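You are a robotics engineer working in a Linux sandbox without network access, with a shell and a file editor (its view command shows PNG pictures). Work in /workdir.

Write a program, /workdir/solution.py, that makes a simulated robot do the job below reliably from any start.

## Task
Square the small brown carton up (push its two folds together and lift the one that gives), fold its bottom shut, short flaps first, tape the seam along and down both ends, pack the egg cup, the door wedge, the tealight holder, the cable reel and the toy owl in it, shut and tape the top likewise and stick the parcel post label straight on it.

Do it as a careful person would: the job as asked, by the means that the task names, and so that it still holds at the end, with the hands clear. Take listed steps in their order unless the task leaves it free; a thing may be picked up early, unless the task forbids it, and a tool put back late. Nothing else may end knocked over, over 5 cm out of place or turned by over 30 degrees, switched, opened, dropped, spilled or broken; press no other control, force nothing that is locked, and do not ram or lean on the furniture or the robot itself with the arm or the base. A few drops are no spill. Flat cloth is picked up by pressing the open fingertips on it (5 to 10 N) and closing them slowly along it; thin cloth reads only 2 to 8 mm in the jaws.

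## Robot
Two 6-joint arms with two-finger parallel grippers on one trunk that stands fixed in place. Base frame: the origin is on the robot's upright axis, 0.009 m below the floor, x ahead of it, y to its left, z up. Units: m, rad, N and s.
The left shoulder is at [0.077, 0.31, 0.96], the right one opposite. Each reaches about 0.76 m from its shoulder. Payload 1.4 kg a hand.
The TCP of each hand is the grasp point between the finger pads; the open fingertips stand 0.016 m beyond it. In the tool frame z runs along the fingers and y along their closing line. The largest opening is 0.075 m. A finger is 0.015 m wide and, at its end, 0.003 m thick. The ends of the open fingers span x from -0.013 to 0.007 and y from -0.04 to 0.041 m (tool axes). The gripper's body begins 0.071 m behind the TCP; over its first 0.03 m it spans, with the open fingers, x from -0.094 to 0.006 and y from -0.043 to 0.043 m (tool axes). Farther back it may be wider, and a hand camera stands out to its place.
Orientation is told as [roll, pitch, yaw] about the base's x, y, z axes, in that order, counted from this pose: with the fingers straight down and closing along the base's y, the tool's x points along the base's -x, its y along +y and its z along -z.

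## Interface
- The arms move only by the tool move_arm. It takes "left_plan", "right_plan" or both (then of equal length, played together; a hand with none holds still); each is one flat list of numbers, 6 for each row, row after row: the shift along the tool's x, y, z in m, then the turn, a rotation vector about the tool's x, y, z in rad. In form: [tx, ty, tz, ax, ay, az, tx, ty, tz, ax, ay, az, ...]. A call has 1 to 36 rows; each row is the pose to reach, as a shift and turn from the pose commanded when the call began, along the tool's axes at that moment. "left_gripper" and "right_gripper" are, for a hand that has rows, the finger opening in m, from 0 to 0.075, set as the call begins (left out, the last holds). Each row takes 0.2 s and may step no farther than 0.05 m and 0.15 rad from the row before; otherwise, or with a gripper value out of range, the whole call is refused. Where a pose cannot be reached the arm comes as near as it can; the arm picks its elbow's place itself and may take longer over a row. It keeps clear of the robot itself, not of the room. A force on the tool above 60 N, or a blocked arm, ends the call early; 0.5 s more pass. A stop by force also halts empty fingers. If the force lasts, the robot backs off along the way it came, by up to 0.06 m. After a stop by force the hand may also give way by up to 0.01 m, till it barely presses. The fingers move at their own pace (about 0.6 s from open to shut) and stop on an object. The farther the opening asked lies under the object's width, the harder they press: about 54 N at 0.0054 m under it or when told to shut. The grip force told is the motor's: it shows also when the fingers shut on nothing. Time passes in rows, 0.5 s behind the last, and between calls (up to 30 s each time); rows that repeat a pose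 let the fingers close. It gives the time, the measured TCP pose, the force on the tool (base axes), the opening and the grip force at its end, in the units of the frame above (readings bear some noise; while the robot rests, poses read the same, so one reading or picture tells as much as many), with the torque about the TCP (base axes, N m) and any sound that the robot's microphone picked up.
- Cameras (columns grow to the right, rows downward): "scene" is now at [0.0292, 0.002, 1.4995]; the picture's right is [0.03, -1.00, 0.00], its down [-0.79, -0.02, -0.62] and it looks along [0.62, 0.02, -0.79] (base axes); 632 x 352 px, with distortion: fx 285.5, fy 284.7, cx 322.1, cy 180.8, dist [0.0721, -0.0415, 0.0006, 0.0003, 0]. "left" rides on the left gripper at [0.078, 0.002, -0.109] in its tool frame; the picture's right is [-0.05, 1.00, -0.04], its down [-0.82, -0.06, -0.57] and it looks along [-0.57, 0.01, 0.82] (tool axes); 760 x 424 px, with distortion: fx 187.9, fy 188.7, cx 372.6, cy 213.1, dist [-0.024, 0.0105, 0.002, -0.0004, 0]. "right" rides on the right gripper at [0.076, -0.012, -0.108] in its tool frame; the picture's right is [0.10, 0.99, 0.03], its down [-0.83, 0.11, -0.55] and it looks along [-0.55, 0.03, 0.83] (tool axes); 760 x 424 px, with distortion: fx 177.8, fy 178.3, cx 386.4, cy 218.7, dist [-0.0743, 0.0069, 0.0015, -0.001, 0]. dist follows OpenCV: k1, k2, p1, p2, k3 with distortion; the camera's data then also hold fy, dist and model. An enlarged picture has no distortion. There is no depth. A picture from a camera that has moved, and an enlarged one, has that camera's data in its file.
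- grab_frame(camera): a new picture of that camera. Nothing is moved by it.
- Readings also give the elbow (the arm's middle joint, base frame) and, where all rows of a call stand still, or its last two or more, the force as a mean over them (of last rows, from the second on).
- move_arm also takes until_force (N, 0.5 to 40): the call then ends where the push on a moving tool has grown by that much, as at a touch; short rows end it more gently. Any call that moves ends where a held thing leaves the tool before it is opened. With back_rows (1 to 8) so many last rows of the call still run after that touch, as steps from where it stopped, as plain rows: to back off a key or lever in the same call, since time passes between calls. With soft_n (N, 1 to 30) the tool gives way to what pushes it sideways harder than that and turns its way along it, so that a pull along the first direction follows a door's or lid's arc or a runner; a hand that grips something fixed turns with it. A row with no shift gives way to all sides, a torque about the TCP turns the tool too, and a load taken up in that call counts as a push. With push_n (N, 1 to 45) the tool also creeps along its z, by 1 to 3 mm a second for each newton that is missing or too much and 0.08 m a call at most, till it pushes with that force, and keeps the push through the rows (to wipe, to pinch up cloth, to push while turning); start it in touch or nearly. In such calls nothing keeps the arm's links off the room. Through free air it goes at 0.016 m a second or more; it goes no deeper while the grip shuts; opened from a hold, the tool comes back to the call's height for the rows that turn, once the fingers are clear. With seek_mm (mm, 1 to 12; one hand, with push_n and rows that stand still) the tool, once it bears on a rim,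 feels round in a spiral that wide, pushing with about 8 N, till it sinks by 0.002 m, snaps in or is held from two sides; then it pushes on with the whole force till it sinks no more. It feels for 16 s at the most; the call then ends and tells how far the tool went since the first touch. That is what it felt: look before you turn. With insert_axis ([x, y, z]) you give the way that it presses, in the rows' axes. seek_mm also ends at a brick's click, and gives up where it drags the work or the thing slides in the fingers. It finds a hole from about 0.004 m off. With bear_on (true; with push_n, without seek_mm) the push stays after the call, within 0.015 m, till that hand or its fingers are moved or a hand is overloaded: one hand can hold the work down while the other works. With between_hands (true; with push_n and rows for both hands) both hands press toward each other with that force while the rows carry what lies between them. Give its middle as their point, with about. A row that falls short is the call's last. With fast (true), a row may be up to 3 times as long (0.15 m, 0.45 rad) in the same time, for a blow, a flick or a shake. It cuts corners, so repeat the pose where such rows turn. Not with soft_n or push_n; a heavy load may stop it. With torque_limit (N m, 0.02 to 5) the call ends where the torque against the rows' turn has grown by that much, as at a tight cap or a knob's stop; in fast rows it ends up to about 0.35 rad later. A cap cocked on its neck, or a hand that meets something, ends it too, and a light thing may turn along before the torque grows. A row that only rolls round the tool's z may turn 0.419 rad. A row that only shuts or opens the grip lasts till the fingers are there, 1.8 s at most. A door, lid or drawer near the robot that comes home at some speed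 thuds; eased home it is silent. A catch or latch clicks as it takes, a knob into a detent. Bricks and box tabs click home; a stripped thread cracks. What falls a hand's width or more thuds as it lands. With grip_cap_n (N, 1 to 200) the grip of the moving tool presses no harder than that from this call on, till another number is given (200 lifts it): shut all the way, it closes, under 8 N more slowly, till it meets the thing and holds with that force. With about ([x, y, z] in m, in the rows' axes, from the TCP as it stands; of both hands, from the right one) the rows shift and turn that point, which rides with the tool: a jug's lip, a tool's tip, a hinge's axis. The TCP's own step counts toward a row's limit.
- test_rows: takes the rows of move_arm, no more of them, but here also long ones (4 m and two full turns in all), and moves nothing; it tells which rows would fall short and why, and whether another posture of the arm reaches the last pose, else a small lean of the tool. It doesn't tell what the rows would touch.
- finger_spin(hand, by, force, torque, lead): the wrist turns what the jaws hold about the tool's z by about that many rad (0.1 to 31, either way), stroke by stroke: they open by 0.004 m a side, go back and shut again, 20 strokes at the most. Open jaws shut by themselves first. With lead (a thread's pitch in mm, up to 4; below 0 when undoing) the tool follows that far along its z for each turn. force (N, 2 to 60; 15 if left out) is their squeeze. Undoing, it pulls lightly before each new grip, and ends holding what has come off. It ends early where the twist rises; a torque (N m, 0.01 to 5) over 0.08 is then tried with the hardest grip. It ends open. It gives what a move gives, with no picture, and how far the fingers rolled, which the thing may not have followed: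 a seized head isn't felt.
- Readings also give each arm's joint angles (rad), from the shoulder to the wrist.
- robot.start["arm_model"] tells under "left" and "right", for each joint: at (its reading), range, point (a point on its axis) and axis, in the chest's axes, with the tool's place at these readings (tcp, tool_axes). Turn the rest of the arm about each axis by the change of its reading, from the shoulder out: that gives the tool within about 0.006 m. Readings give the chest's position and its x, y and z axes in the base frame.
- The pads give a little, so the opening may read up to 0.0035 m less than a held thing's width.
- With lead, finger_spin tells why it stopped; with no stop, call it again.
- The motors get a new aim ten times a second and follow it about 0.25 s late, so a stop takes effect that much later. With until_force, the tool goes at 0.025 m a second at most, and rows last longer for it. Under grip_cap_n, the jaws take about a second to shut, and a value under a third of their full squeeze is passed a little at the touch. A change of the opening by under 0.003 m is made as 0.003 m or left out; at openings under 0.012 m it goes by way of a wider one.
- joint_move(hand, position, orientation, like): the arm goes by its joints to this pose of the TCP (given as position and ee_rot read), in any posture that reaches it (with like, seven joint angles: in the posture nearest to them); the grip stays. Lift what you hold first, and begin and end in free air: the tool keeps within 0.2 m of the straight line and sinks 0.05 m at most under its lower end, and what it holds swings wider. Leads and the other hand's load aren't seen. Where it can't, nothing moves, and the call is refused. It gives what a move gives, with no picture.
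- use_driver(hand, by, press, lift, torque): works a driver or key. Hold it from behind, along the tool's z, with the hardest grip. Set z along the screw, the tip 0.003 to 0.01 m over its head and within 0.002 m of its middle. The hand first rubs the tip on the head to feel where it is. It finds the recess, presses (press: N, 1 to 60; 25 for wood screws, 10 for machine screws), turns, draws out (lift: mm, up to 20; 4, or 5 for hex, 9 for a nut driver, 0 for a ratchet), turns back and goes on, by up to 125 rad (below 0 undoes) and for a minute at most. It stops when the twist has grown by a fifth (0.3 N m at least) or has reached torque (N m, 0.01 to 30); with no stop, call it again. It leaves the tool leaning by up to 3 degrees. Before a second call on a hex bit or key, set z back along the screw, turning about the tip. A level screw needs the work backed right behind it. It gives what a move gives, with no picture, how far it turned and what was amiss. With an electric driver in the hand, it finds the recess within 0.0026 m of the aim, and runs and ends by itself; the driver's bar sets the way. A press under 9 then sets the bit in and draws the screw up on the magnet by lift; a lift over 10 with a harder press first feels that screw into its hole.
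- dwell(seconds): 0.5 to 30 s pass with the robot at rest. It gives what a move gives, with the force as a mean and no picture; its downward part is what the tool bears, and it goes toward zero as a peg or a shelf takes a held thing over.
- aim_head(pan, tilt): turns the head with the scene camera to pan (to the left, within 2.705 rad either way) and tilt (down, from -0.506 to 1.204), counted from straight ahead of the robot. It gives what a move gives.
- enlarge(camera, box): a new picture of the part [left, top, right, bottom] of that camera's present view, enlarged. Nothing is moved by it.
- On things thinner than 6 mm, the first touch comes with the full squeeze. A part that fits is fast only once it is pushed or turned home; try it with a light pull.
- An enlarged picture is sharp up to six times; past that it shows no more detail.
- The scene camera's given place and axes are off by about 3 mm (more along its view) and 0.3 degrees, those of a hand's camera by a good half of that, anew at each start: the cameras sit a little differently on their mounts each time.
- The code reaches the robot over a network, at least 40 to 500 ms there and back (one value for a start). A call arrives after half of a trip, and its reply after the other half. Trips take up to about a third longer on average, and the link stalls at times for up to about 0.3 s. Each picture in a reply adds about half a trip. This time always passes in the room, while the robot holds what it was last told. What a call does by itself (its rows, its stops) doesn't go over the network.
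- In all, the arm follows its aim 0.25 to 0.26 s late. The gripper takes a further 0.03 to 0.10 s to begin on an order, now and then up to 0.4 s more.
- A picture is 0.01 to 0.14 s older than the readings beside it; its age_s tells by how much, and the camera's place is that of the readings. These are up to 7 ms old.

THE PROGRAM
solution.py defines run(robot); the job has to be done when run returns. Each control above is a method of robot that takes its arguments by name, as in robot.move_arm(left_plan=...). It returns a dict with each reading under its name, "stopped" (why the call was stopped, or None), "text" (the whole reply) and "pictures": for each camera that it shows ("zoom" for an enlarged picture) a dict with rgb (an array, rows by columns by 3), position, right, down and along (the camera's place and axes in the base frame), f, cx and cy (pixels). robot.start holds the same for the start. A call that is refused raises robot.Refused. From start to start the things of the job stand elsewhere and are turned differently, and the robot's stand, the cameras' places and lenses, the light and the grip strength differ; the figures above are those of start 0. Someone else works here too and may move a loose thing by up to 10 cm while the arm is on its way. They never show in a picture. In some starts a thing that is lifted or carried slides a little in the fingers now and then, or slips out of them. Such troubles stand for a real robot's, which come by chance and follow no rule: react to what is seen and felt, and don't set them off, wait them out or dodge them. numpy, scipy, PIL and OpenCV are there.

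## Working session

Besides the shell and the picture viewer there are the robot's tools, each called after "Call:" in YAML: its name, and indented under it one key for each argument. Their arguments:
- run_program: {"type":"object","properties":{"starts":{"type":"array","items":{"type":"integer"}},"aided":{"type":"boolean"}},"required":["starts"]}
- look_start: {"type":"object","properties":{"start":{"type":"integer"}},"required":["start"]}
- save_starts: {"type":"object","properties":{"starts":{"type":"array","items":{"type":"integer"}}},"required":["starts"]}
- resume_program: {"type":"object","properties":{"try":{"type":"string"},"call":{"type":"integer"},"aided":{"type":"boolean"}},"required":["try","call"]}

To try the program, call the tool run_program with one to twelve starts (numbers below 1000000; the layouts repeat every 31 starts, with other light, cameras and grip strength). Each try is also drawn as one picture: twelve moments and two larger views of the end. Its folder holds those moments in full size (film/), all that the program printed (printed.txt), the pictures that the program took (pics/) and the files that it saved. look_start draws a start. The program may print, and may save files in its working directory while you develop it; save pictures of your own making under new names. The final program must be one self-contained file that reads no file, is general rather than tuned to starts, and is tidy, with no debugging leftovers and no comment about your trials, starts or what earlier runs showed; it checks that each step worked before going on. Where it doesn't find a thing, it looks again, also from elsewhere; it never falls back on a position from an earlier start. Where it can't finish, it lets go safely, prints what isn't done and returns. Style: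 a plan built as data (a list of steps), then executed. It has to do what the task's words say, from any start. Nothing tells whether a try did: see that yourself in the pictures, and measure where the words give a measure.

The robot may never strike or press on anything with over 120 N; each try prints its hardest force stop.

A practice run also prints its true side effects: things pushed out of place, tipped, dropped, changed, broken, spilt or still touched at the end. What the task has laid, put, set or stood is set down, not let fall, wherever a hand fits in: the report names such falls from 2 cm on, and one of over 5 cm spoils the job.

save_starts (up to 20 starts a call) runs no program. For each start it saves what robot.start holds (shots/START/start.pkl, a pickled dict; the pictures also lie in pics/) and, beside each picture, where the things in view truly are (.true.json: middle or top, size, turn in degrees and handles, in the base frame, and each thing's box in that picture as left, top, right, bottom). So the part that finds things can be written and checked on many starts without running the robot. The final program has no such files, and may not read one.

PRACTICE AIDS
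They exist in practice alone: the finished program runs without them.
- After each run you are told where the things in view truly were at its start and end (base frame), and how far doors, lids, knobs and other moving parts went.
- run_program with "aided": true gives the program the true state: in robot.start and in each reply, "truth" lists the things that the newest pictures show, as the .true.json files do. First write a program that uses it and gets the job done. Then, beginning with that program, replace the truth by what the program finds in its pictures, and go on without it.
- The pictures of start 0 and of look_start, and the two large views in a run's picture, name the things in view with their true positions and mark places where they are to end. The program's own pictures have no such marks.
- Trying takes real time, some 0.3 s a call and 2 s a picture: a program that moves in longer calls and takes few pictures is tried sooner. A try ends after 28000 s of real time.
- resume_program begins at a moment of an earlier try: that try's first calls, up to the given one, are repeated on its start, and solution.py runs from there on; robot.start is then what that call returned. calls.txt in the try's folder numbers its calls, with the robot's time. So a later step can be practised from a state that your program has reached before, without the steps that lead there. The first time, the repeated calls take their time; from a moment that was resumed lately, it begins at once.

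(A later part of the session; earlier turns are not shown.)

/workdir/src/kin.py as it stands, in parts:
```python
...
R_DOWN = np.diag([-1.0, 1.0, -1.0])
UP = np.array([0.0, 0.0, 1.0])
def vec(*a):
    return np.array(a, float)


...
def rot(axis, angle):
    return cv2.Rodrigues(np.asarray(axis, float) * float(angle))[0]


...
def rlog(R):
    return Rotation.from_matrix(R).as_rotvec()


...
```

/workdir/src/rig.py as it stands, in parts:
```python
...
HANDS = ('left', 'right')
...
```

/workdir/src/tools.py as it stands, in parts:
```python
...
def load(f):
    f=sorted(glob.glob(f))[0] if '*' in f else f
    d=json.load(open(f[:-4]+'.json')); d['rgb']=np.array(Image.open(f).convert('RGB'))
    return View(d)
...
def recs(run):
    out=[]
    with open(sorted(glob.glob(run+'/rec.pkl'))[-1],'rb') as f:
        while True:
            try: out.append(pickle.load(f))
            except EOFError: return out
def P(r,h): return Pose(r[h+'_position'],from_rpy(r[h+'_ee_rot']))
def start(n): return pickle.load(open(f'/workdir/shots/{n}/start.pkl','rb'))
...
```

```bash
cd /workdir && cat src/kin.py src/rig.py src/dev.py src/tools.py build.py mont.py
```

```text
import math
import numpy as np
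import cv2
from scipy.spatial.transform import Rotation
from scipy.optimize import least_squares

R_DOWN = np.diag([-1.0, 1.0, -1.0])
UP = np.array([0.0, 0.0, 1.0])


def vec(*a):
    return np.array(a, float)


def unit(v):
    v = np.asarray(v, float)
    return v / np.linalg.norm(v)


def rot(axis, angle):
    return cv2.Rodrigues(np.asarray(axis, float) * float(angle))[0]


def rotv(v):
    return cv2.Rodrigues(np.asarray(v, float))[0]


def rlog(R):
    return Rotation.from_matrix(R).as_rotvec()


def from_rpy(rpy):
    return Rotation.from_euler('xyz', rpy).as_matrix() @ R_DOWN


def to_rpy(R):
    return Rotation.from_matrix(R @ R_DOWN).as_euler('xyz')


class Kinematics:
    """One arm's joints, from the model that the robot gives."""
    LIVE = [0, 1, 3, 4, 5, 6]

    def __init__(self, model, chest):
        self.q0 = np.array(model['at'])[self.LIVE]
        self.lo, self.hi = np.array(model['range'])[self.LIVE].T
        self.points = np.array(model['point'])[self.LIVE] + chest
        self.axes = np.array([unit(a) for a in np.array(model['axis'])[self.LIVE]])
        self.tcp = np.array(model['tcp']) + chest
        u, _, vt = np.linalg.svd(np.array(model['tool_axes']).T)
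        self.R0 = u @ vt

    def forward(self, q):
        R, t = np.eye(3), np.zeros(3)
        points, axes = [], []
        for a, p, d in zip(self.axes, self.points, q - self.q0):
            points.append(R @ p + t)
            axes.append(R @ a)
            Rj = rot(a, d)
            t = R @ (p - Rj @ p) + t
            R = R @ Rj
        return R @ self.tcp + t, R @ self.R0, np.array(points), np.array(axes)

    def inverse(self, p, R, q):
        q = np.clip(q, self.lo, self.hi)
        for _ in range(40):
            pc, Rc, points, axes = self.forward(q)
            e = np.r_[p - pc, 0.2 * rlog(R @ Rc.T)]
            if np.linalg.norm(e) < 2e-4:
                break
            J = np.vstack([np.cross(axes, pc - points).T, 0.2 * axes.T])
            dq = np.linalg.solve(J.T @ J + 2e-4 * np.eye(6), J.T @ e)
            q = np.clip(q + dq * min(1.0, 0.4 / (np.abs(dq).max() + 1e-9)), self.lo, self.hi)
        return q, float(np.linalg.norm(e))
from kin import *  # LOCAL

HANDS = ('left', 'right')
STIFFNESS = vec(80, 80, 80, 10, 10, 10)


class Failed(Exception):
    """A step could not be done."""


class Pose:
    """A place and three axes (the columns of R) in the base frame."""

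    def __init__(self, p, R=None):
        self.p = np.array(p, float)
        self.R = np.eye(3) if R is None else np.array(R, float)

    def __mul__(self, other):
        return Pose(self.p + self.R @ other.p, self.R @ other.R)

    def inv(self):
        return Pose(-self.R.T @ self.p, self.R.T)

    def at(self, *local):
        return np.asarray(local[0] if len(local) == 1 else local, float) @ self.R.T + self.p

    def local(self, points):
        return (np.asarray(points, float) - self.p) @ self.R

    def moved(self, shift):
        return Pose(self.p + shift, self.R)

    def back(self, distance):
        return Pose(self.p - distance * self.R[:, 2], self.R)

    def turned(self, axis, angle, about=None):
        R = rot(axis, angle)
        about = self.p if about is None else about
        return Pose(about + R @ (self.p - about), R @ self.R)

    def toward(self, other, share):
        return Pose(self.p + share * (other.p - self.p), rotv(share * rlog(other.R @ self.R.T)) @ self.R)

    def __repr__(self):
        return '[%.4f %.4f %.4f | %.1f %.1f %.1f]' % (*self.p, *np.degrees(to_rpy(self.R)))


def axes(z, x):
    """Tool axes with the fingers along z and the camera's side toward x."""
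    z = unit(z)
    y = unit(np.cross(z, x))
    return np.column_stack([np.cross(y, z), y, z])


def heading(yaw):
    return vec(math.cos(yaw), math.sin(yaw), 0)


def wrap(angle, period=2 * math.pi):
    return (angle + period / 2) % period - period / 2


class View:
    """A picture with its camera."""

    def __init__(self, d):
        self.rgb = np.ascontiguousarray(d['rgb']).astype(np.uint8)
        u, _, vt = np.linalg.svd(np.column_stack([d['right'], d['down'], d['along']]))
        self.pose = Pose(d['position'], u @ vt)
        self.K = np.array([[d['f'], 0, d['cx']], [0, d.get('fy', d['f']), d['cy']], [0, 0, 1.0]])
        self.dist = np.array(d.get('dist', np.zeros(5)), float)
        self.h, self.w = self.rgb.shape[:2]

    def project(self, points):
        c = self.pose.local(points)
        z = np.maximum(c[..., 2], 1e-4)
        x, y = c[..., 0] / z, c[..., 1] / z
        k1, k2, p1, p2, k3 = self.dist
        r2 = x * x + y * y
        g = 1 + r2 * (k1 + r2 * (k2 + r2 * k3))
        xd = x * g + 2 * p1 * x * y + p2 * (r2 + 2 * x * x)
        yd = y * g + p1 * (r2 + 2 * y * y) + 2 * p2 * x * y
        return np.stack([self.K[0, 0] * xd + self.K[0, 2], self.K[1, 1] * yd + self.K[1, 2]], -1)

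    def rays(self, pixels):
        pixels = np.asarray(pixels, float)
        n = cv2.undistortPointsIter(pixels.reshape(-1, 1, 2), self.K, self.dist, None, None,
                                    (cv2.TERM_CRITERIA_COUNT, 30, 0)).reshape(-1, 2)
        return (np.c_[n, np.ones(len(n))] @ self.pose.R.T).reshape(pixels.shape[:-1] + (3,))

    def on_level(self, pixels, z):
        d = self.rays(pixels)
        return self.pose.p + d * ((z - self.pose.p[2]) / d[..., 2])[..., None]


class Rig:
    """The robot's controls, in poses of the base frame."""

    def __init__(self, robot):
        self.robot = robot
        self.now = robot.start
        chest = np.array(robot.start['chest position'])
        self.kin = {h: Kinematics(robot.start['arm_model'][h], chest) for h in HANDS}
        self.aim = {h: self.pose(h) for h in HANDS}

    def pose(self, hand):
        return Pose(self.now[hand + '_position'], from_rpy(self.now[hand + '_ee_rot']))

    def joints(self, hand):
        return np.array(self.now[hand + '_joint angles'])[Kinematics.LIVE]

    def width(self, hand):
        return self.now[hand + '_gripper_width']

    def force(self, hand):
        return np.array(self.now[hand + '_wrist_force'])

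    def loaded(self, hand, pose, *loads):
        """The aim at which the soft joints hold the tool at this pose while it exerts the (force, point) loads."""
        kin = self.kin[hand]
        q, _ = kin.inverse(pose.p, pose.R, self.joints(hand))
        p, R, points, shafts = kin.forward(q)
        torques = sum(np.cross(shafts, at - points) @ force for force, at in loads)
        p2, R2 = kin.forward(q + torques / STIFFNESS)[:2]
        return Pose(pose.p + p2 - p, R2 @ R.T @ pose.R)

    def call(self, name, **arguments):
        reply = getattr(self.robot, name)(**arguments)
        if 'left_position' in reply:
            self.now = reply
        return reply

    def look(self, camera):
        return View(self.call('grab_frame', camera=camera)['pictures'][camera])

    def zoom(self, camera, box):
        return View(self.call('enlarge', camera=camera, box=[int(round(b)) for b in box])['pictures']['zoom'])

    def jump(self, hand, pose, like=None):
        more = {} if like is None else {'like': [float(v) for v in np.insert(like, 2, 0.0)]}
        self.call('joint_move', hand=hand, position=pose.p.tolist(), orientation=to_rpy(pose.R).tolist(), **more)
        self.aim[hand] = pose

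    def move(self, paths, grips=None, step=0.03, turn=0.12, rest=0, **options):
        """Plays the hands' lists of poses together; tells why it stopped, if it did."""
        paths = {h: list(p) if isinstance(p, (list, tuple)) else [p] for h, p in paths.items()}
        count = max(len(p) for p in paths.values())
        rows = {h: [] for h in paths}
        last = {h: self.aim[h] for h in paths}
        for i in range(count):
            goal = {h: p[min(i, len(p) - 1)] for h, p in paths.items()}
            n = max(max(np.linalg.norm(goal[h].p - last[h].p) / step,
                        np.linalg.norm(rlog(goal[h].R @ last[h].R.T)) / turn) for h in paths)
            n = max(1, math.ceil(n - 1e-6))
            for h in paths:
                rows[h] += [last[h].toward(goal[h], (k + 1) / n) for k in range(n)]
            last = goal
        for h in paths:
            rows[h] += [last[h]] * rest
        total = len(next(iter(rows.values())))
        for first in range(0, total, 36):
            arguments = dict(options)
            for h in paths:
                base = self.aim[h].inv()
                steps = [base * r for r in rows[h][first:first + 36]]
                arguments[h + '_plan'] = [float(v) for s in steps for v in (*s.p, *rlog(s.R))]
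                if grips and h in grips and first == 0:
                    arguments[h + '_gripper'] = float(grips[h])
            reply = self.call('move_arm', **arguments)
            stopped = reply['stopped'] or ('out of reach' if 'out of reach' in reply['text'] else None)
            for h in paths:
                self.aim[h] = self.pose(h) if stopped else rows[h][first:first + 36][-1]
            if stopped:
                return stopped
        return None

    def grip(self, hand, width, rows=4, **options):
        return self.move({hand: [self.aim[hand]] * rows}, {hand: width}, **options)
# ---- development aids (not part of the final program) ----
import pickle, json, time
np.set_printoptions(precision=4, suppress=True, linewidth=170)
_LOG = open('log.txt', 'w')
_STD = ('clock', 'left_', 'right_', 'chest', 'head pan', 'left joints allow', 'right joints allow')
_REC = []
_call0 = Rig.call
def log(*a):
    print(*a, file=_LOG); _LOG.flush()
def _call(self, name, **k):
    self.n = getattr(self, 'n', 0) + 1
    try:
        r = _call0(self, name, **k)
    except Exception as e:
        log('#%d %s REFUSED %s' % (self.n, name, e)); raise
    extra = [l for l in r['text'].split('\n') if not l.startswith(_STD)] if name not in ('enlarge', 'grab_frame') else []
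    opts = {a: b for a, b in k.items() if not a.endswith('_plan') and a not in ('position', 'orientation', 'like')}
    s = '#%d %s t=%s %s' % (self.n, name, r.get('clock'), opts or '')
    if name not in ('enlarge', 'grab_frame') and 'left_position' in r:
        for h in HANDS:
            if h + '_plan' in k or k.get('hand') == h or name == 'dwell':
                s += '\n     %s %s F%s w%.4f' % (h[0], self.pose(h), r[h + '_wrist_force'], self.width(h))
    if extra: s += '\n     !! ' + ' | '.join(extra)
    log(s)
    if 'truth' in r:
        if not hasattr(self, 'T'): self.T = {}
        for t in r['truth']: self.T[t['name'].replace('small brown carton ', '').replace('small brown ', '')] = dict(t, n=self.n)
    rec = {a: b for a, b in r.items() if a != 'pictures'}
    rec['name'] = name; rec['args'] = k; rec['n'] = self.n
    with open('rec.pkl', 'ab') as f: pickle.dump(rec, f)
    return r
Rig.call = _call
def zoom_at(g, cam, P, half, v=None):
    v = v or g.look(cam)
    c = v.project(np.asarray(P, float))
    hw = half; hh = half * v.h / v.w
    c = np.clip(c, [hw, hh], [v.w - hw, v.h - hh])
    return g.zoom(cam, [c[0] - hw, c[1] - hh, c[0] + hw, c[1] + hh])
def angles(g):
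    return ' '.join('%s:%s%s' % (''.join(w[0] for w in n.split()), int(t['now']), '' if t['n'] >= g.n - 3 else '?') for n, t in sorted(g.T.items()) if 'now' in t)
def resumed(robot, run, n):
    """A Rig as it was after call n of that run."""
    import glob
    run = glob.glob('/workdir/runs/%s*' % run)[0]
    s = pickle.load(open('/workdir/shots/0/start.pkl', 'rb'))
    if 'arm_model' not in robot.start: robot.start['arm_model'] = s['arm_model']; log('no arm model')
    rs = []
    with open(run + '/rec.pkl', 'rb') as f:
        while len(rs) < n: rs.append(pickle.load(f))
    last = [r for r in rs if 'left_position' in r][-1]
    for k, v in last.items(): robot.start.setdefault(k, v)
    g = Rig(robot); g.n = n; g.T = {}
    s0 = pickle.load(open(run + '/start.pkl', 'rb')) if glob.glob(run + '/start.pkl') else pickle.load(open('/workdir/shots/%s/start.pkl' % run.split('start')[1].split('_')[0], 'rb'))
    pickle.dump(s0, open('start.pkl', 'wb'))
    P = lambda r, h: Pose(r[h + '_position'], from_rpy(r[h + '_ee_rot']))
    g.aim = {h: P(s0, h) for h in HANDS}
    for r in rs:
        a = r['args']
        with open('rec.pkl', 'ab') as f: pickle.dump(r, f)
        for t in r.get('truth', []): g.T[t['name'].replace('small brown carton ', '').replace('small brown ', '')] = dict(t, n=r['n'])
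        for h in HANDS:
            if r['name'] == 'joint_move' and a['hand'] == h: g.aim[h] = Pose(a['position'], from_rpy(a['orientation']))
            elif h + '_plan' in a and r['name'] == 'move_arm':
                l = a[h + '_plan'][-6:]
                g.aim[h] = P(r, h) if r['stopped'] or 'out of reach' in r['text'] else g.aim[h] * Pose(l[:3], rotv(l[3:]))
    return g
"""offline helpers"""
import sys, json, glob, pickle
sys.path.insert(0,'/workdir/src')
from rig import *
from PIL import Image
np.set_printoptions(precision=4,suppress=True,linewidth=170)
def load(f):
    f=sorted(glob.glob(f))[0] if '*' in f else f
    d=json.load(open(f[:-4]+'.json')); d['rgb']=np.array(Image.open(f).convert('RGB'))
    return View(d)
def ortho(v,frame,x0,x1,y0,y1,res,grid=None):
    xs=np.arange(x0,x1,res); ys=np.arange(y1,y0,-res)
    X,Y=np.meshgrid(xs,ys)
    uv=v.project(frame.at(np.stack([X,Y,0*X],-1))).astype(np.float32)
    im=cv2.remap(v.rgb,uv[...,0],uv[...,1],cv2.INTER_CUBIC)
    if grid:
        o=im.copy()
        for x in np.arange(np.ceil(x0/grid),x1/grid):
            c=int(round((x*grid-x0)/res)); cv2.line(o,(c,0),(c,im.shape[0]),(255,255,255),1); cv2.putText(im,'%d'%round(x*grid*1000),(c+1,10),0,0.33,(255,255,0))
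        for y in np.arange(np.ceil(y0/grid),y1/grid):
            c=int(round((y1-y*grid)/res)); cv2.line(o,(0,c),(im.shape[1],c),(255,255,255),1); cv2.putText(im,'%d'%round(y*grid*1000),(1,c-1),0,0.33,(255,255,0))
        im=(0.8*im+0.2*o).astype(np.uint8)
    return im
def save(im,f='/workdir/tmp/a.png'): Image.fromarray(im).save(f)
def recs(run):
    out=[]
    with open(sorted(glob.glob(run+'/rec.pkl'))[-1],'rb') as f:
        while True:
            try: out.append(pickle.load(f))
            except EOFError: return out
def P(r,h): return Pose(r[h+'_position'],from_rpy(r[h+'_ee_rot']))
def start(n): return pickle.load(open(f'/workdir/shots/{n}/start.pkl','rb'))
_s=start(0); KIN={h:Kinematics(_s['arm_model'][h],np.array(_s['chest position'])) for h in HANDS}
#!/usr/bin/env python3
"""usage: build.py part1 part2 ... -> solution.py (parts from src/ or a path); lines with '# LOCAL' are dropped"""
import sys,os
out=[]
for n in sys.argv[1:]:
    p=n if os.path.exists(n) and n.endswith('.py') else f'src/{n}.py'
    out.append(''.join(l for l in open(p) if '# LOCAL' not in l).strip('\n')+'\n')
open('solution.py','w').write('\n\n'.join(out))
compile(open('solution.py').read(),'solution.py','exec')
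#!/usr/bin/env python3
"""mont.py cols scale files... -> tmp/a.png"""
import sys,os
from PIL import Image, ImageDraw
cols=int(sys.argv[1]); sc=float(sys.argv[2]); fs=[f for f in sys.argv[3:] if os.path.exists(f)]
ims=[Image.open(f).convert('RGB') for f in fs]
ims=[i.resize((int(i.width*sc),int(i.height*sc)),Image.LANCZOS) for i in ims]
w=max(i.width for i in ims); h=max(i.height for i in ims)
W=Image.new('RGB',(w*min(cols,len(ims)),h*((len(ims)+cols-1)//cols)))
d=ImageDraw.Draw(W)
for k,(i,f) in enumerate(zip(ims,fs)):
    W.paste(i,((k%cols)*w,(k//cols)*h)); d.text(((k%cols)*w+3,(k//cols)*h+2),os.path.basename(f)[:-4],fill=(255,255,0))
W.save('tmp/a.png'); print(W.size)
```

```bash
cd /workdir && cat exp/e2.py exp/e3.py; ls runs* -d; ls runs/* -d | tail -20
```

```text
def tip(p,z,x):
    R=axes(z,x); return Pose(p-0.016*R[:,2],R)
def run(robot):
    g=Rig(robot)
    c=[t for t in robot.start['truth'] if t['name']=='small brown carton'][0]
    zt=c['foot_top_z'][0]
    C=Pose([*c['centre'][:2],zt],rot(UP,np.radians(c['yaw']))); u,v=C.R[:,0],C.R[:,1]
    g.call('aim_head',pan=-0.2,tilt=1.1); g.look('scene')
    def L(uu,z,t=25,F=(0,0)):
        t=np.radians(t); P=tip(C.at(uu,0,z),u*np.sin(t)-UP*np.cos(t),-v); return g.loaded('left',P,(F[0]*u+F[1]*UP,P.at(0,0,0.013)))
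    def Rr(uu,z,t=25,F=(0,0)):
        t=np.radians(t); P=tip(C.at(uu,0,z),-u*np.sin(t)-UP*np.cos(t),-v); return g.loaded('right',P,(F[0]*u+F[1]*UP,P.at(0,0,0.01)))
    def show(tag):
        log('>>',tag,g.T['left wall']['now'],g.T['carton']['centre'],g.T['carton']['tilt'],'L',C.local(g.pose('left').at(0,0,0.016)),'R',C.local(g.pose('right').at(0,0,0.016)),g.force('left'),g.force('right'))
    tl,tr=40,35
    for w in (0.010,):
        c=g.T['carton']; C=Pose([*c['centre'][:2],zt],rot(UP,np.radians(c['yaw']))); u,v=C.R[:,0],C.R[:,1]
        g.move({'left':L(-0.115,0.05,tl),'right':Rr(0.285,0.05,tr)},{'left':0,'right':w})
        g.move({'left':L(-0.115,-0.003,tl),'right':Rr(0.283,0.0,tr)},step=0.015,rest=2); show('down')
        zl=C.local(g.pose('left').at(0,0,0.016))[2]; zr=C.local(g.pose('right').at(0,0,0.016))[2]
        g.move({'left':L(-0.085,zl-0.003,tl),'right':Rr(0.245,zr-0.002,tr)},step=0.01,rest=2); show('touch')
        g.move({'left':L(-0.097,zl,tl,(10,-3)),'right':Rr(0.264,zr,tr,(-10,-2))},step=0.01,rest=2); show('squeeze')
        for F in (10,15,20,25,30):
            g.move({'left':L(-0.097,zl,tl,(F,-2+F*0.06)),'right':Rr(0.263,0.03,tr,(-F,0.5-F*0.06))},step=0.01,rest=2); show(F)
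            if g.T['left wall']['now']>5: break
            if abs(g.force('left')[1])<3: break

    def go(a0,a1):
        As=np.linspace(a0,a1,max(2,int(abs(a1-a0)/4)))[1:]
        def f(a): return min(10,1.0/np.sin(np.radians(min(a,60))))
        g.move({'left':[L(-0.097,zl+max(0,a-90)*0.00004,tl+max(0,a-90)*0.5,(f(a),-2)) for a in As],
                'right':[Rr(0.114+0.152*np.cos(np.radians(a)),0.002+0.148*np.sin(np.radians(a)),tr+a*0.1,(-f(a),0)) for a in As]},step=0.03,rest=1); show(a1)
    for a0,a1 in ((10,25),(25,45),(45,70),(70,90),(90,75),(75,60),(60,90),(90,110),(110,125)):
        go(a0,a1)
        if a1 in (45,90,60,125): g.look('right')
    g.look('scene')
    for a0,a1 in ((125,110),(110,95),(95,70)): go(a0,a1)
    g.move({'right':g.aim['right'].moved(0.06*u)}); show('free')
    g.call('dwell',seconds=10); show('later'); g.look('scene')
def tip(p,z,x):
    R=axes(z,x); return Pose(p-0.016*R[:,2],R)
def run(robot):
    g=resumed(robot,'014',21)
    c={'foot_top_z':[0.745],'centre':[0.396,-0.068],'yaw':-95}
    zt=c['foot_top_z'][0]
    C=Pose([*c['centre'][:2],zt],rot(UP,np.radians(c['yaw']))); u,v=C.R[:,0],C.R[:,1]
    g.look('scene')
    def L(uu,z,t=25,F=(0,0)):
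        t=np.radians(t); P=tip(C.at(uu,0,z),u*np.sin(t)-UP*np.cos(t),-v); return g.loaded('left',P,(F[0]*u+F[1]*UP,P.at(0,0,0.013)))
    def Rr(uu,z,t=25,F=(0,0)):
        t=np.radians(t); P=tip(C.at(uu,0,z),-u*np.sin(t)-UP*np.cos(t),-v); return g.loaded('right',P,(F[0]*u+F[1]*UP,P.at(0,0,0.01)))
    def show(tag):
        log('>>',tag,[t['now'] for n,t in g.T.items() if 'wall' in n and t['n']==g.n],g.T['carton']['centre'],g.T['carton']['tilt'],'L',C.local(g.pose('left').at(0,0,0.016)),'R',C.local(g.pose('right').at(0,0,0.016)),g.force('left'),g.force('right'))
    tl,tr=40,35
    zl=0.0052
    def go(a0,a1):
        As=np.linspace(a0,a1,max(2,int(abs(a1-a0)/4)))[1:]
        def f(a): return min(10,1.0/np.sin(np.radians(min(a,60))))
        g.move({'left':[L(-0.097,zl+max(0,a-90)*0.00004,min(62,tl+max(0,a-90)*0.5),(f(a),-2)) for a in As],
                'right':[Rr(0.114+0.152*np.cos(np.radians(a)),0.002+0.148*np.sin(np.radians(a)),tr+a*0.1,(-f(a),0)) for a in As]},step=0.03,rest=1); show(a1)
    def free():
        P=g.aim['right']; g.move({'right':P.moved(0.05*u)}); show('free'); g.move({'right':P})
    g.call('dwell',seconds=30)
    go(125,70); free()
    go(70,125); go(125,145); g.look('scene'); go(145,80); free()
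    go(80,125); go(125,160); g.look('scene'); go(160,85); free()
runs
runs/003_start0
runs/004_start0
runs/005_start0
runs/006_start0
runs/007_start2
runs/007_start3
runs/007_start4
runs/007_start6
runs/007_start7
runs/007_start9
runs/008_start6
runs/009_start6
runs/010_start3
runs/011_start3
runs/012_start3
runs/013_start3
runs/014_start3
runs/015_start3
```

View /workdir/start0/pics/000_scene.png

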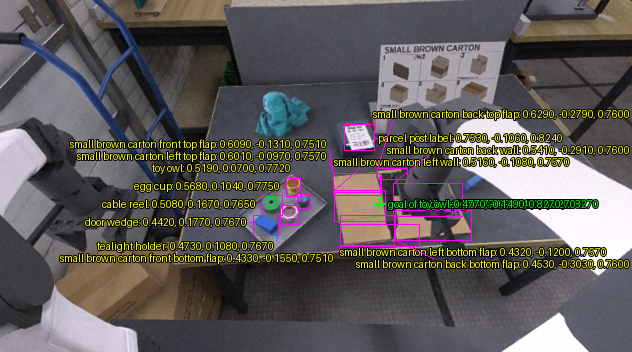

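```bash
cd /workdir && ls runs/015_start3 runs/015_start3/* runs/009_start6/* runs/005_start0/* runs/006_start0/* tmp; python3 -c "
import json
for t in json.load(open('shots/0/pics/000_scene.true.json')): print(t)
" | cut -c1-420
```

```text
runs/005_start0/calls.txt
runs/005_start0/film.png
runs/005_start0/printed.txt
runs/005_start0/solution.py
runs/006_start0/calls.txt
runs/006_start0/film.png
runs/006_start0/printed.txt
runs/006_start0/solution.py
runs/009_start6/calls.txt
runs/009_start6/film.png
runs/009_start6/log.txt
runs/009_start6/printed.txt
runs/009_start6/rec.pkl
runs/009_start6/solution.py
runs/015_start3/calls.txt
runs/015_start3/film.png
runs/015_start3/log.txt
runs/015_start3/printed.txt
runs/015_start3/rec.pkl
runs/015_start3/solution.py
runs/015_start3/start.pkl

runs/005_start0/film:
00_0s.png
01_0s.png
02_2s.png
03_2s.png
04_2s.png
05_2s.png
06_8s.png
07_8s.png
08_8s.png
09_8s.png
10_12s.png
11_12s.png

runs/005_start0/pics:
000_left.json
000_left.png
000_right.json
000_right.png
000_scene.json
000_scene.png
002_scene.json
002_scene.png
003_zoom.json
003_zoom.png
005_right.json
005_right.png
006_zoom.json
006_zoom.png
009_right.json
009_right.png
010_zoom.json
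010_zoom.png
012_right.json
012_right.png
013_zoom.json
013_zoom.png
015_right.json
015_right.png
016_zoom.json
016_zoom.png

runs/006_start0/film:
00_0s.png
01_0s.png
02_6s.png
03_6s.png
04_6s.png
05_6s.png
06_11s.png
07_11s.png
08_11s.png
09_11s.png
10_12s.png
11_12s.png

runs/006_start0/pics:
000_left.json
000_left.png
000_right.json
000_right.png
000_scene.json
000_scene.png
004_right.json
004_right.png
005_zoom.json
005_zoom.png
007_right.json
007_right.png
008_zoom.json
008_zoom.png
010_right.json
010_right.png
011_zoom.json
011_zoom.png
013_right.json
013_right.png
014_zoom.json
014_zoom.png
017_right.json
017_right.png
018_zoom.json
018_zoom.png

runs/009_start6/film:
00_0s.png
01_7s.png
02_7s.png
03_7s.png
04_14s.png
05_14s.png
06_17s.png
07_22s.png
08_28s.png
09_34s.png
10_34s.png
11_35s.png

runs/009_start6/pics:
000_left.json
000_left.png
000_right.json
000_right.png
000_scene.json
000_scene.png
006_scene.json
006_scene.png
007_scene.json
007_scene.png
008_zoom.json
008_zoom.png
010_left.json
010_left.png
013_scene.json
013_scene.png
014_zoom.json
014_zoom.png
016_scene.json
016_scene.png
017_zoom.json
017_zoom.png
027_scene.json
027_scene.png
028_zoom.json
028_zoom.png
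029_zoom.json
029_zoom.png
030_right.json
030_right.png

runs/015_start3:
calls.txt
film
film.png
log.txt
pics
printed.txt
rec.pkl
solution.py
start.pkl

runs/015_start3/film:
00_0s.png
01_6s.png
02_17s.png
03_22s.png
04_27s.png
05_29s.png
06_65s.png
07_70s.png
08_75s.png
09_82s.png
10_87s.png
11_89s.png

runs/015_start3/pics:
028_scene.json
028_scene.png
037_scene.json
037_scene.png
045_scene.json
045_scene.png

tmp:
a.png
t.py
t1.py
time_s
things
```

```bash
cd /workdir && python3 -c "
import json
d=json.load(open('shots/0/pics/000_scene.true.json'))
print(type(d), d.keys() if isinstance(d,dict) else '')
for t in d['things']: print(t)
" | cut -c1-400; ./mont.py 3 0.66 runs/006_start0/pics/005_zoom.png runs/006_start0/pics/008_zoom.png runs/006_start0/pics/011_zoom.png runs/006_start0/pics/014_zoom.png runs/006_start0/pics/018_zoom.png runs/005_start0/pics/003_zoom.png runs/009_start6/pics/028_zoom.png runs/009_start6/pics/029_zoom.png runs/009_start6/pics/008_zoom.png
```

```text
<class 'dict'> dict_keys(['time_s', 'things'])
{'name': 'small brown carton', 'centre': [0.521, -0.143, 0.751], 'size': [0.22, 0.101, 0.004], 'yaw': -82.0, 'tilt': 0, 'foot_top_z': [0.749, 0.752]}
{'name': 'egg cup', 'centre': [0.568, 0.104, 0.775], 'size': [0.045, 0.045, 0.045], 'yaw': 25.0, 'tilt': 0, 'foot_top_z': [0.753, 0.797], 'box': [286, 178, 300, 196]}
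{'name': 'small brown carton inside', 'top': [0.477, -0.149, 0.827], 'size': [0.208, 0.138], 'yaw': -82.0}
{'name': 'door wedge', 'centre': [0.442, 0.177, 0.767], 'size': [0.074, 0.031, 0.03], 'yaw': 55.0, 'tilt': 0, 'foot_top_z': [0.753, 0.782], 'box': [253, 215, 278, 235]}
{'name': 'tealight holder', 'centre': [0.473, 0.108, 0.767], 'size': [0.055, 0.055, 0.03], 'yaw': -14.0, 'tilt': 0, 'foot_top_z': [0.753, 0.782], 'box': [280, 205, 299, 224]}
{'name': 'cable reel', 'centre': [0.508, 0.167, 0.765], 'size': [0.056, 0.056, 0.025], 'yaw': -167.0, 'tilt': 0, 'foot_top_z': [0.753, 0.778], 'box': [262, 195, 282, 215]}
{'name': 'toy owl', 'centre': [0.519, 0.07, 0.772], 'size': [0.038, 0.038, 0.038], 'yaw': 157.0, 'tilt': 0, 'foot_top_z': [0.753, 0.791], 'box': [297, 194, 310, 208]}
{'name': 'parcel post label', 'centre': [0.753, -0.106, 0.824], 'size': [0.076, 0.114, 0.0], 'yaw': -77.0, 'tilt': 0, 'foot_top_z': [0.823, 0.825], 'box': [344, 124, 374, 150]}
{'name': 'small brown carton left bottom flap', 'centre': [0.432, -0.12, 0.757], 'handles': [[0.406, -0.147, 0.758]], 'moves': 'turns', 'axis': [0.14, -0.99, 0.03], 'pivot': [0.47, -0.114, 0.757], 'now': 0.0, 'shut_open': [90.0, 0.0], 'box': [340, 215, 394, 245]}
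{'name': 'small brown carton front bottom flap', 'centre': [0.433, -0.155, 0.751], 'handles': [[0.399, -0.124, 0.751]], 'moves': 'turns', 'axis': [-0.14, 0.99, 0.0], 'pivot': [0.471, -0.15, 0.751], 'now': 0.0, 'shut_open': [90.0, 0.0], 'box': [340, 224, 419, 246]}
{'name': 'small brown carton back bottom flap', 'centre': [0.453, -0.303, 0.76], 'handles': [[0.429, -0.343, 0.76]], 'moves': 'turns', 'axis': [0.14, -0.99, 0.0], 'pivot': [0.491, -0.298, 0.76], 'now': 0.0, 'shut_open': [90.0, 0.0], 'box': [395, 210, 471, 240]}
{'name': 'small brown carton left wall', 'centre': [0.516, -0.108, 0.757], 'moves': 'turns', 'axis': [-0.99, -0.14, 0.0], 'pivot': [0.527, -0.182, 0.758], 'now': 2.0, 'shut_open': [90.0, 0.0], 'box': [334, 190, 385, 221]}
{'name': 'small brown carton back wall', 'centre': [0.541, -0.291, 0.76], 'moves': 'turns', 'axis': [-0.99, -0.14, 0.0], 'pivot': [0.556, -0.4, 0.758], 'now': 178.0, 'shut_open': [90.0, 0.0], 'box': [393, 183, 462, 216]}
{'name': 'small brown carton left top flap', 'centre': [0.601, -0.097, 0.757], 'handles': [[0.63, -0.093, 0.757]], 'moves': 'turns', 'axis': [-0.14, 0.99, -0.03], 'pivot': [0.563, -0.102, 0.757], 'now': 0.0, 'shut_open': [90.0, 0.0], 'box': [333, 173, 380, 195]}
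{'name': 'small brown carton front top flap', 'centre': [0.609, -0.131, 0.751], 'handles': [[0.639, -0.127, 0.751]], 'moves': 'turns', 'axis': [0.14, -0.99, 0.0], 'pivot': [0.571, -0.136, 0.751], 'now': 0.0, 'shut_open': [90.0, 0.0], 'box': [333, 173, 381, 192]}
{'name': 'small brown carton back top flap', 'centre': [0.629, -0.279, 0.76], 'handles': [[0.659, -0.275, 0.76]], 'moves': 'turns', 'axis': [-0.14, 0.99, 0.0], 'pivot': [0.592, -0.285, 0.76], 'now': 0.0, 'shut_open': [90.0, 0.0], 'box': [377, 168, 407, 179]}
(1503, 834)
```

View /workdir/tmp/a.png

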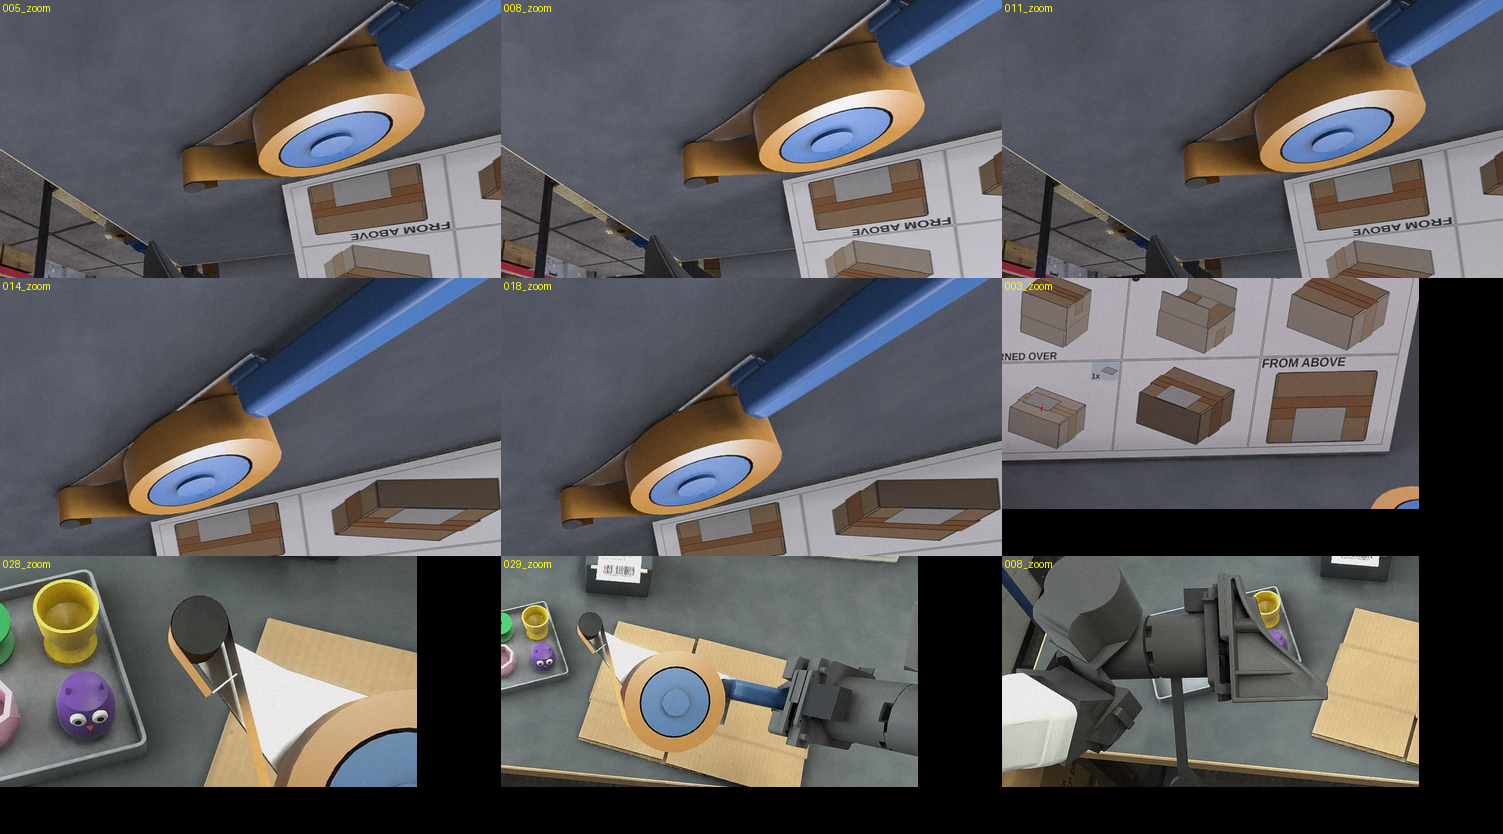

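```bash
cd /workdir && ./mont.py 2 1.2 runs/009_start6/pics/028_zoom.png runs/009_start6/pics/029_zoom.png runs/009_start6/pics/027_scene.png runs/009_start6/film/11_35s.png; cat exp/e1.py
```

```text
(1536, 960)
def run(robot):
    g=Rig(robot)
    g.jump('left',Pose([0.10,0.52,1.0],from_rpy([0,0,1.3])))
    H=vec(0.346,-0.488,0.774); yaw=np.radians(-33-3)
    P=Pose(H+vec(0,0,-0.004),from_rpy([0,-0.5,yaw]))
    g.jump('right',P.moved(vec(0,0,0.1)))
    g.call('aim_head',pan=0,tilt=1.2)
    # the left gripper from its side, its camera side
    for rpy in ([0,-1.57,-1.2],):
        pass
    L=Pose([0.25,0.0,1.05],axes([0.0,-1,0],[-0.9,0,-0.44]))
    log(g.kin['left'].inverse(L.p,L.R,g.joints('left')))
    g.jump('left',L); g.look('scene'); zoom_at(g,'scene',L.at(-0.02,0,-0.1),120)
    g.grip('left',0,5); g.look('left')
    L2=L.turned(vec(0,1,0),-np.pi/2)
    g.move({'left':L2},rest=2); zoom_at(g,'scene',L.at(-0.0,0,-0.07),90)
    g.grip('left',0.075,5); zoom_at(g,'scene',L.at(-0.0,0,-0.07),90)
    g.jump('left',Pose([0.10,0.52,1.0],from_rpy([0,0,1.3])))
    g.move({'right':P},step=0.015,rest=2)
    g.grip('right',0,6)
    g.move({'right':P.moved(vec(0,0,0.15))},step=0.015,rest=2)
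    Q=Pose([0.28,-0.23,1.02],from_rpy([0,-0.6,1.3]))
    g.move({'right':[Pose([0.3,-0.3,1.0],from_rpy([0,-0.5,0.5])),Q]},rest=2)
    g.move({'right':Q.turned(vec(0,1,0),-0.55)},rest=2)
    v=g.look('scene')
    head=Q.p+heading(1.3)*0.22
    zoom_at(g,'scene',head,53,v)
    zoom_at(g,'scene',Q.p+heading(1.3)*0.08,130,v)
    g.look('right')
    log(g.T.get('blue tape gun'))
```

View /workdir/tmp/a.png

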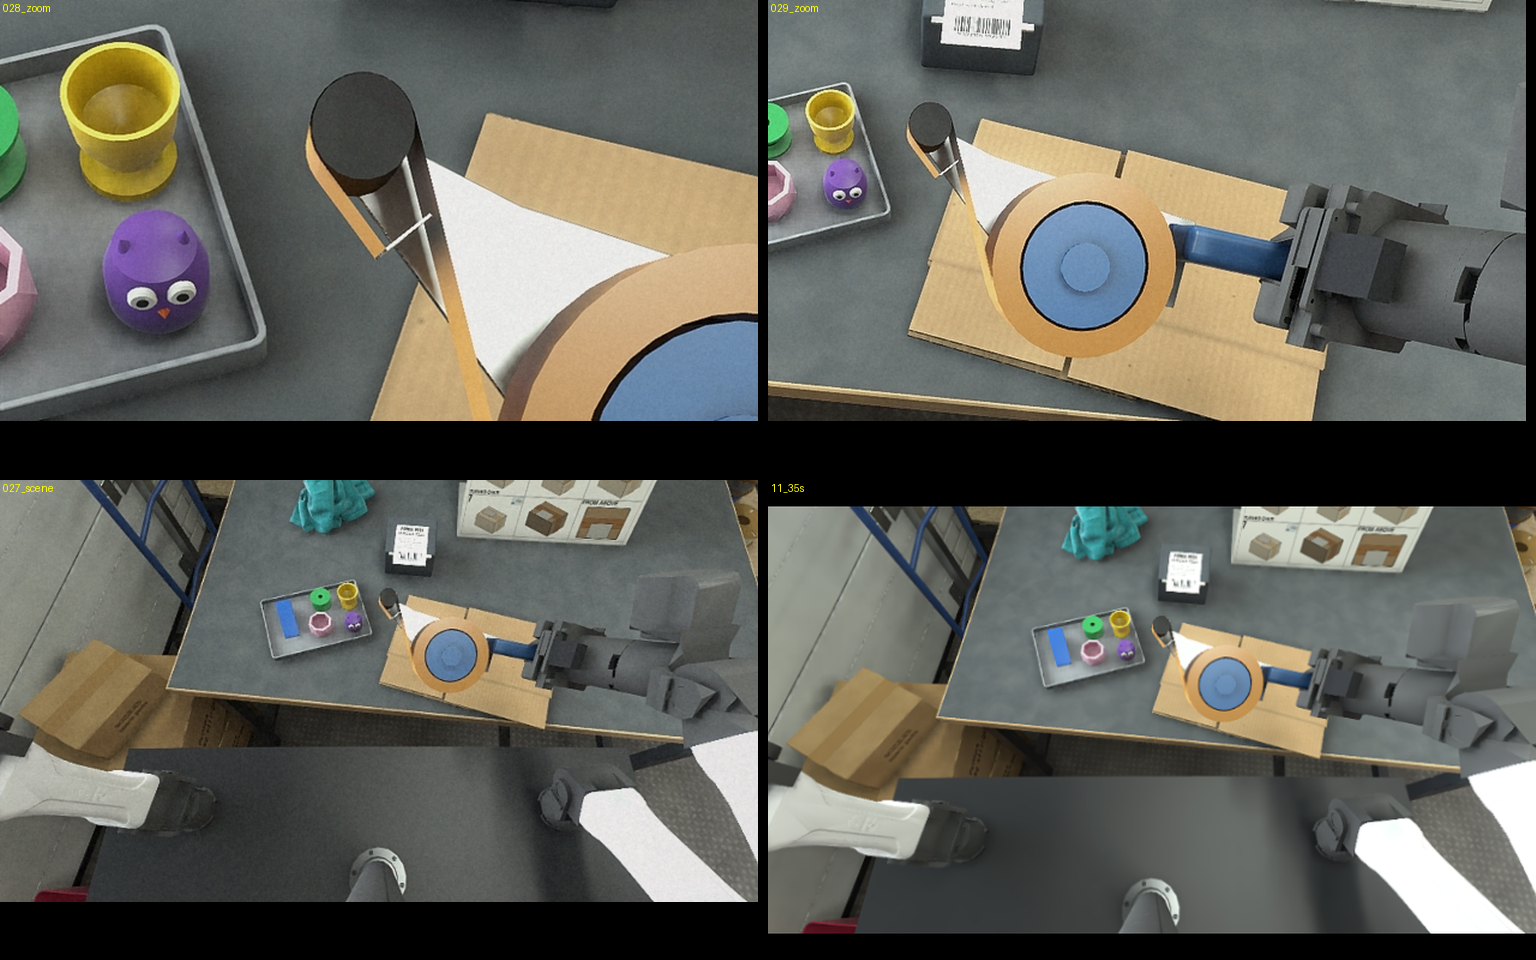

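```bash
cd /workdir && mkdir -p old && cp -r src exp old/ && cat > tmp/fitk.py <<'E'
import sys; sys.path.insert(0,'src')
from tools import *
D=[]
for n in range(31): D.append(start(n))
for r in ('009','012','013','014'):
    D+= [x for x in recs('runs/%s*'%r) if 'left_position' in x]
def fk(c,h,j):
    s=1 if h=='right' else -1
    bx,by,bz,sh,l1,fx,fz,wl,tx,tz,ty=c
    az=s*j[0]; Z=rot(UP,az); Y=vec(0,1,0)
    p=vec(bx,-s*by,bz)+Z@(vec(sh,0,0)+rot(Y,j[1])@vec(0,0,l1)+rot(Y,j[1]+j[3]-np.pi/2)@vec(fx,0,fz)+rot(Y,j[1]+j[3]+j[4]-np.pi)@vec(0,0,-wl))
    R=Z@rot(Y,j[1]+j[3]+j[4]-np.pi)@rot(vec(1,0,0),-s*(j[5]-np.pi/2))@rot(UP,-s*j[6])@R_DOWN
    return p+R@vec(tx,ty,tz),R
def res(c):
    o=[]
    for d in D:
        for h in HANDS:
            p,R=fk(c,h,d[h+'_joint angles']); Q=P(d,h)
            o.append(np.r_[p-Q.p,0.1*rlog(R@Q.R.T)])
    return np.array(o)
r=least_squares(lambda c:res(c).ravel(),[.06,.3,.96,.02,.264,.245,.06,.0741,.044,.1662,0])
print(np.round(r.x,5)); e=res(r.x); print(e.std(0)*1000,np.abs(e).max(0)*1000)
print(np.array([d['chest position'] for d in D]).std(0))
print(D[0]['arm_model']['left']['range'],D[0]['arm_model']['right']['range'])
print(D[-1].keys()); print(D[0]['pictures']['left'].keys())
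E
python3 tmp/fitk.py
```

```text
[ 0.06    0.3     0.96    0.0199  0.2641  0.2451  0.0599  0.0739  0.044   0.1664 -0.    ]
[0.2519 0.2338 0.2684 0.0792 0.1283 0.0958] [0.7968 0.8584 0.7605 0.2375 0.3298 0.2309]
[0.0001 0.0001 0.0001]
[[-2.58309, 3.01942], [-1.53589, 2.05949], [0.0, 0.0], [0.03491, 3.05433], [-1.53589, 1.53589], [0.03491, 3.10669], [-2.05949, 2.05949]] [[-2.58309, 3.01942], [-1.53589, 2.05949], [0.0, 0.0], [0.03491, 3.05433], [-1.53589, 1.53589], [0.03491, 3.10669], [-2.05949, 2.05949]]
dict_keys(['stopped', 'text', 'clock', 'left_position', 'left_ee_rot', 'left_wrist_force', 'left_mean force', 'left_torque', 'left_gripper_width', 'left_grip_force', 'left_joint angles', 'left_elbow', 'right_position', 'right_ee_rot', 'right_wrist_force', 'right_mean force', 'right_torque', 'right_gripper_width', 'right_grip_force', 'right_joint angles', 'right_elbow', 'chest position', 'chest axes', 'head pan, tilt', 'truth', 'name', 'args', 'n'])
dict_keys(['position', 'right', 'down', 'along', 'f', 'cx', 'cy', 'fy', 'dist', 'model', 'age_s', 'rgb'])
```

```bash
cd /workdir && ./mont.py 3 0.66 runs/009_start6/pics/007_scene.png runs/009_start6/pics/008_zoom.png runs/009_start6/pics/013_scene.png runs/009_start6/pics/014_zoom.png runs/009_start6/pics/017_zoom.png runs/009_start6/pics/010_left.png runs/015_start3/pics/045_scene.png runs/015_start3/film/11_89s.png runs/009_start6/pics/030_right.png; cat runs/009_start6/log.txt | head -40
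```

```text
(1503, 837)
#1 joint_move t=1.4 {'hand': 'left'}
     l [0.0999 0.5226 0.9988 | 0.4 -0.2 74.2] F[-0.1, 1.9, 0.8] w0.0749
#2 joint_move t=3.0 {'hand': 'right'}
     r [0.3474 -0.4877 0.8687 | 0.1 -28.3 -36.0] F[1.1, -1.4, 1.0] w0.0749
#3 aim_head t=4.3 {'pan': 0, 'tilt': 1.2}
(array([ 0.5276, -0.1085,  2.5735, -0.8945,  0.5276,  1.1165]), 9.532656863247105e-05)
#4 joint_move t=6.7 {'hand': 'left'}
     l [0.2518 -0.0006 1.0548 | -90.2 -26.7 0.7] F[0.6, 0.0, 0.8] w0.0749
#5 grab_frame t=None {'camera': 'scene'}
#6 grab_frame t=None {'camera': 'scene'}
#7 enlarge t=None {'camera': 'scene', 'box': [136, 65, 376, 199]}
#8 move_arm t=9.6 {'left_gripper': 0.0}
     l [0.2512 -0.0002 1.0520 | -90.3 -26.5 0.4] F[-0.5, 0.1, 0.7] w0.0000
#9 grab_frame t=None {'camera': 'left'}
#10 move_arm t=13.8 
     l [0.2507 -0.0004 1.0505 | 90.2 -64.4 179.5] F[1.0, -0.4, 0.4] w0.0000
#11 grab_frame t=None {'camera': 'scene'}
#12 enlarge t=None {'camera': 'scene', 'box': [184, 94, 364, 194]}
#13 move_arm t=16.9 {'left_gripper': 0.075}
     l [0.2506 -0.0001 1.0519 | 90.3 -63.8 179.7] F[0.5, 0.2, 0.8] w0.0746
#14 grab_frame t=None {'camera': 'scene'}
#15 enlarge t=None {'camera': 'scene', 'box': [184, 94, 364, 194]}
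#16 joint_move t=19.6 {'hand': 'left'}
     l [0.1011 0.5182 0.9993 | -0.3 -0.1 74.7] F[-0.2, -1.8, -1.4] w0.0746
#17 move_arm t=22.1 
     r [0.3475 -0.4886 0.7732 | 0.1 -29.0 -36.0] F[0.2, -0.6, 0.2] w0.0749
#18 move_arm t=24.4 {'right_gripper': 0.0}
     r [0.3479 -0.4883 0.7722 | 0.4 -29.1 -36.1] F[-1.6, 0.3, 4.5] w0.0218
#19 move_arm t=27.5 
     r [0.3241 -0.4749 0.8979 | -0.9 -21.5 -35.5] F[-0.4, -0.1, -5.4] w0.0218
#20 move_arm t=32.0 
     r [0.2712 -0.2436 1.0084 | 1.5 -29.5 72.7] F[-1.4, -0.4, -5.3] w0.0218
#21 move_arm t=34.1 
     r [0.2668 -0.2389 1.0005 | -32.1 -34.5 92.7] F[0.4, -1.3, -3.8] w0.0218
#22 grab_frame t=None {'camera': 'scene'}
#23 enlarge t=None {'camera': 'scene', 'box': [273, 80, 379, 139]}
#24 enlarge t=None {'camera': 'scene', 'box': [271, 54, 531, 199]}
#25 grab_frame t=None {'camera': 'right'}
{'name': 'blue tape gun', 'centre': [0.269, -0.143, 1.009], 'size': [0.307, 0.125, 0.058], 'yaw': 80.0, 'tilt': 31, 'foot_top_z': [0.933, 1.085], 'handles': [[0.268, -0.238, 1.006]], 'n': 25}
```

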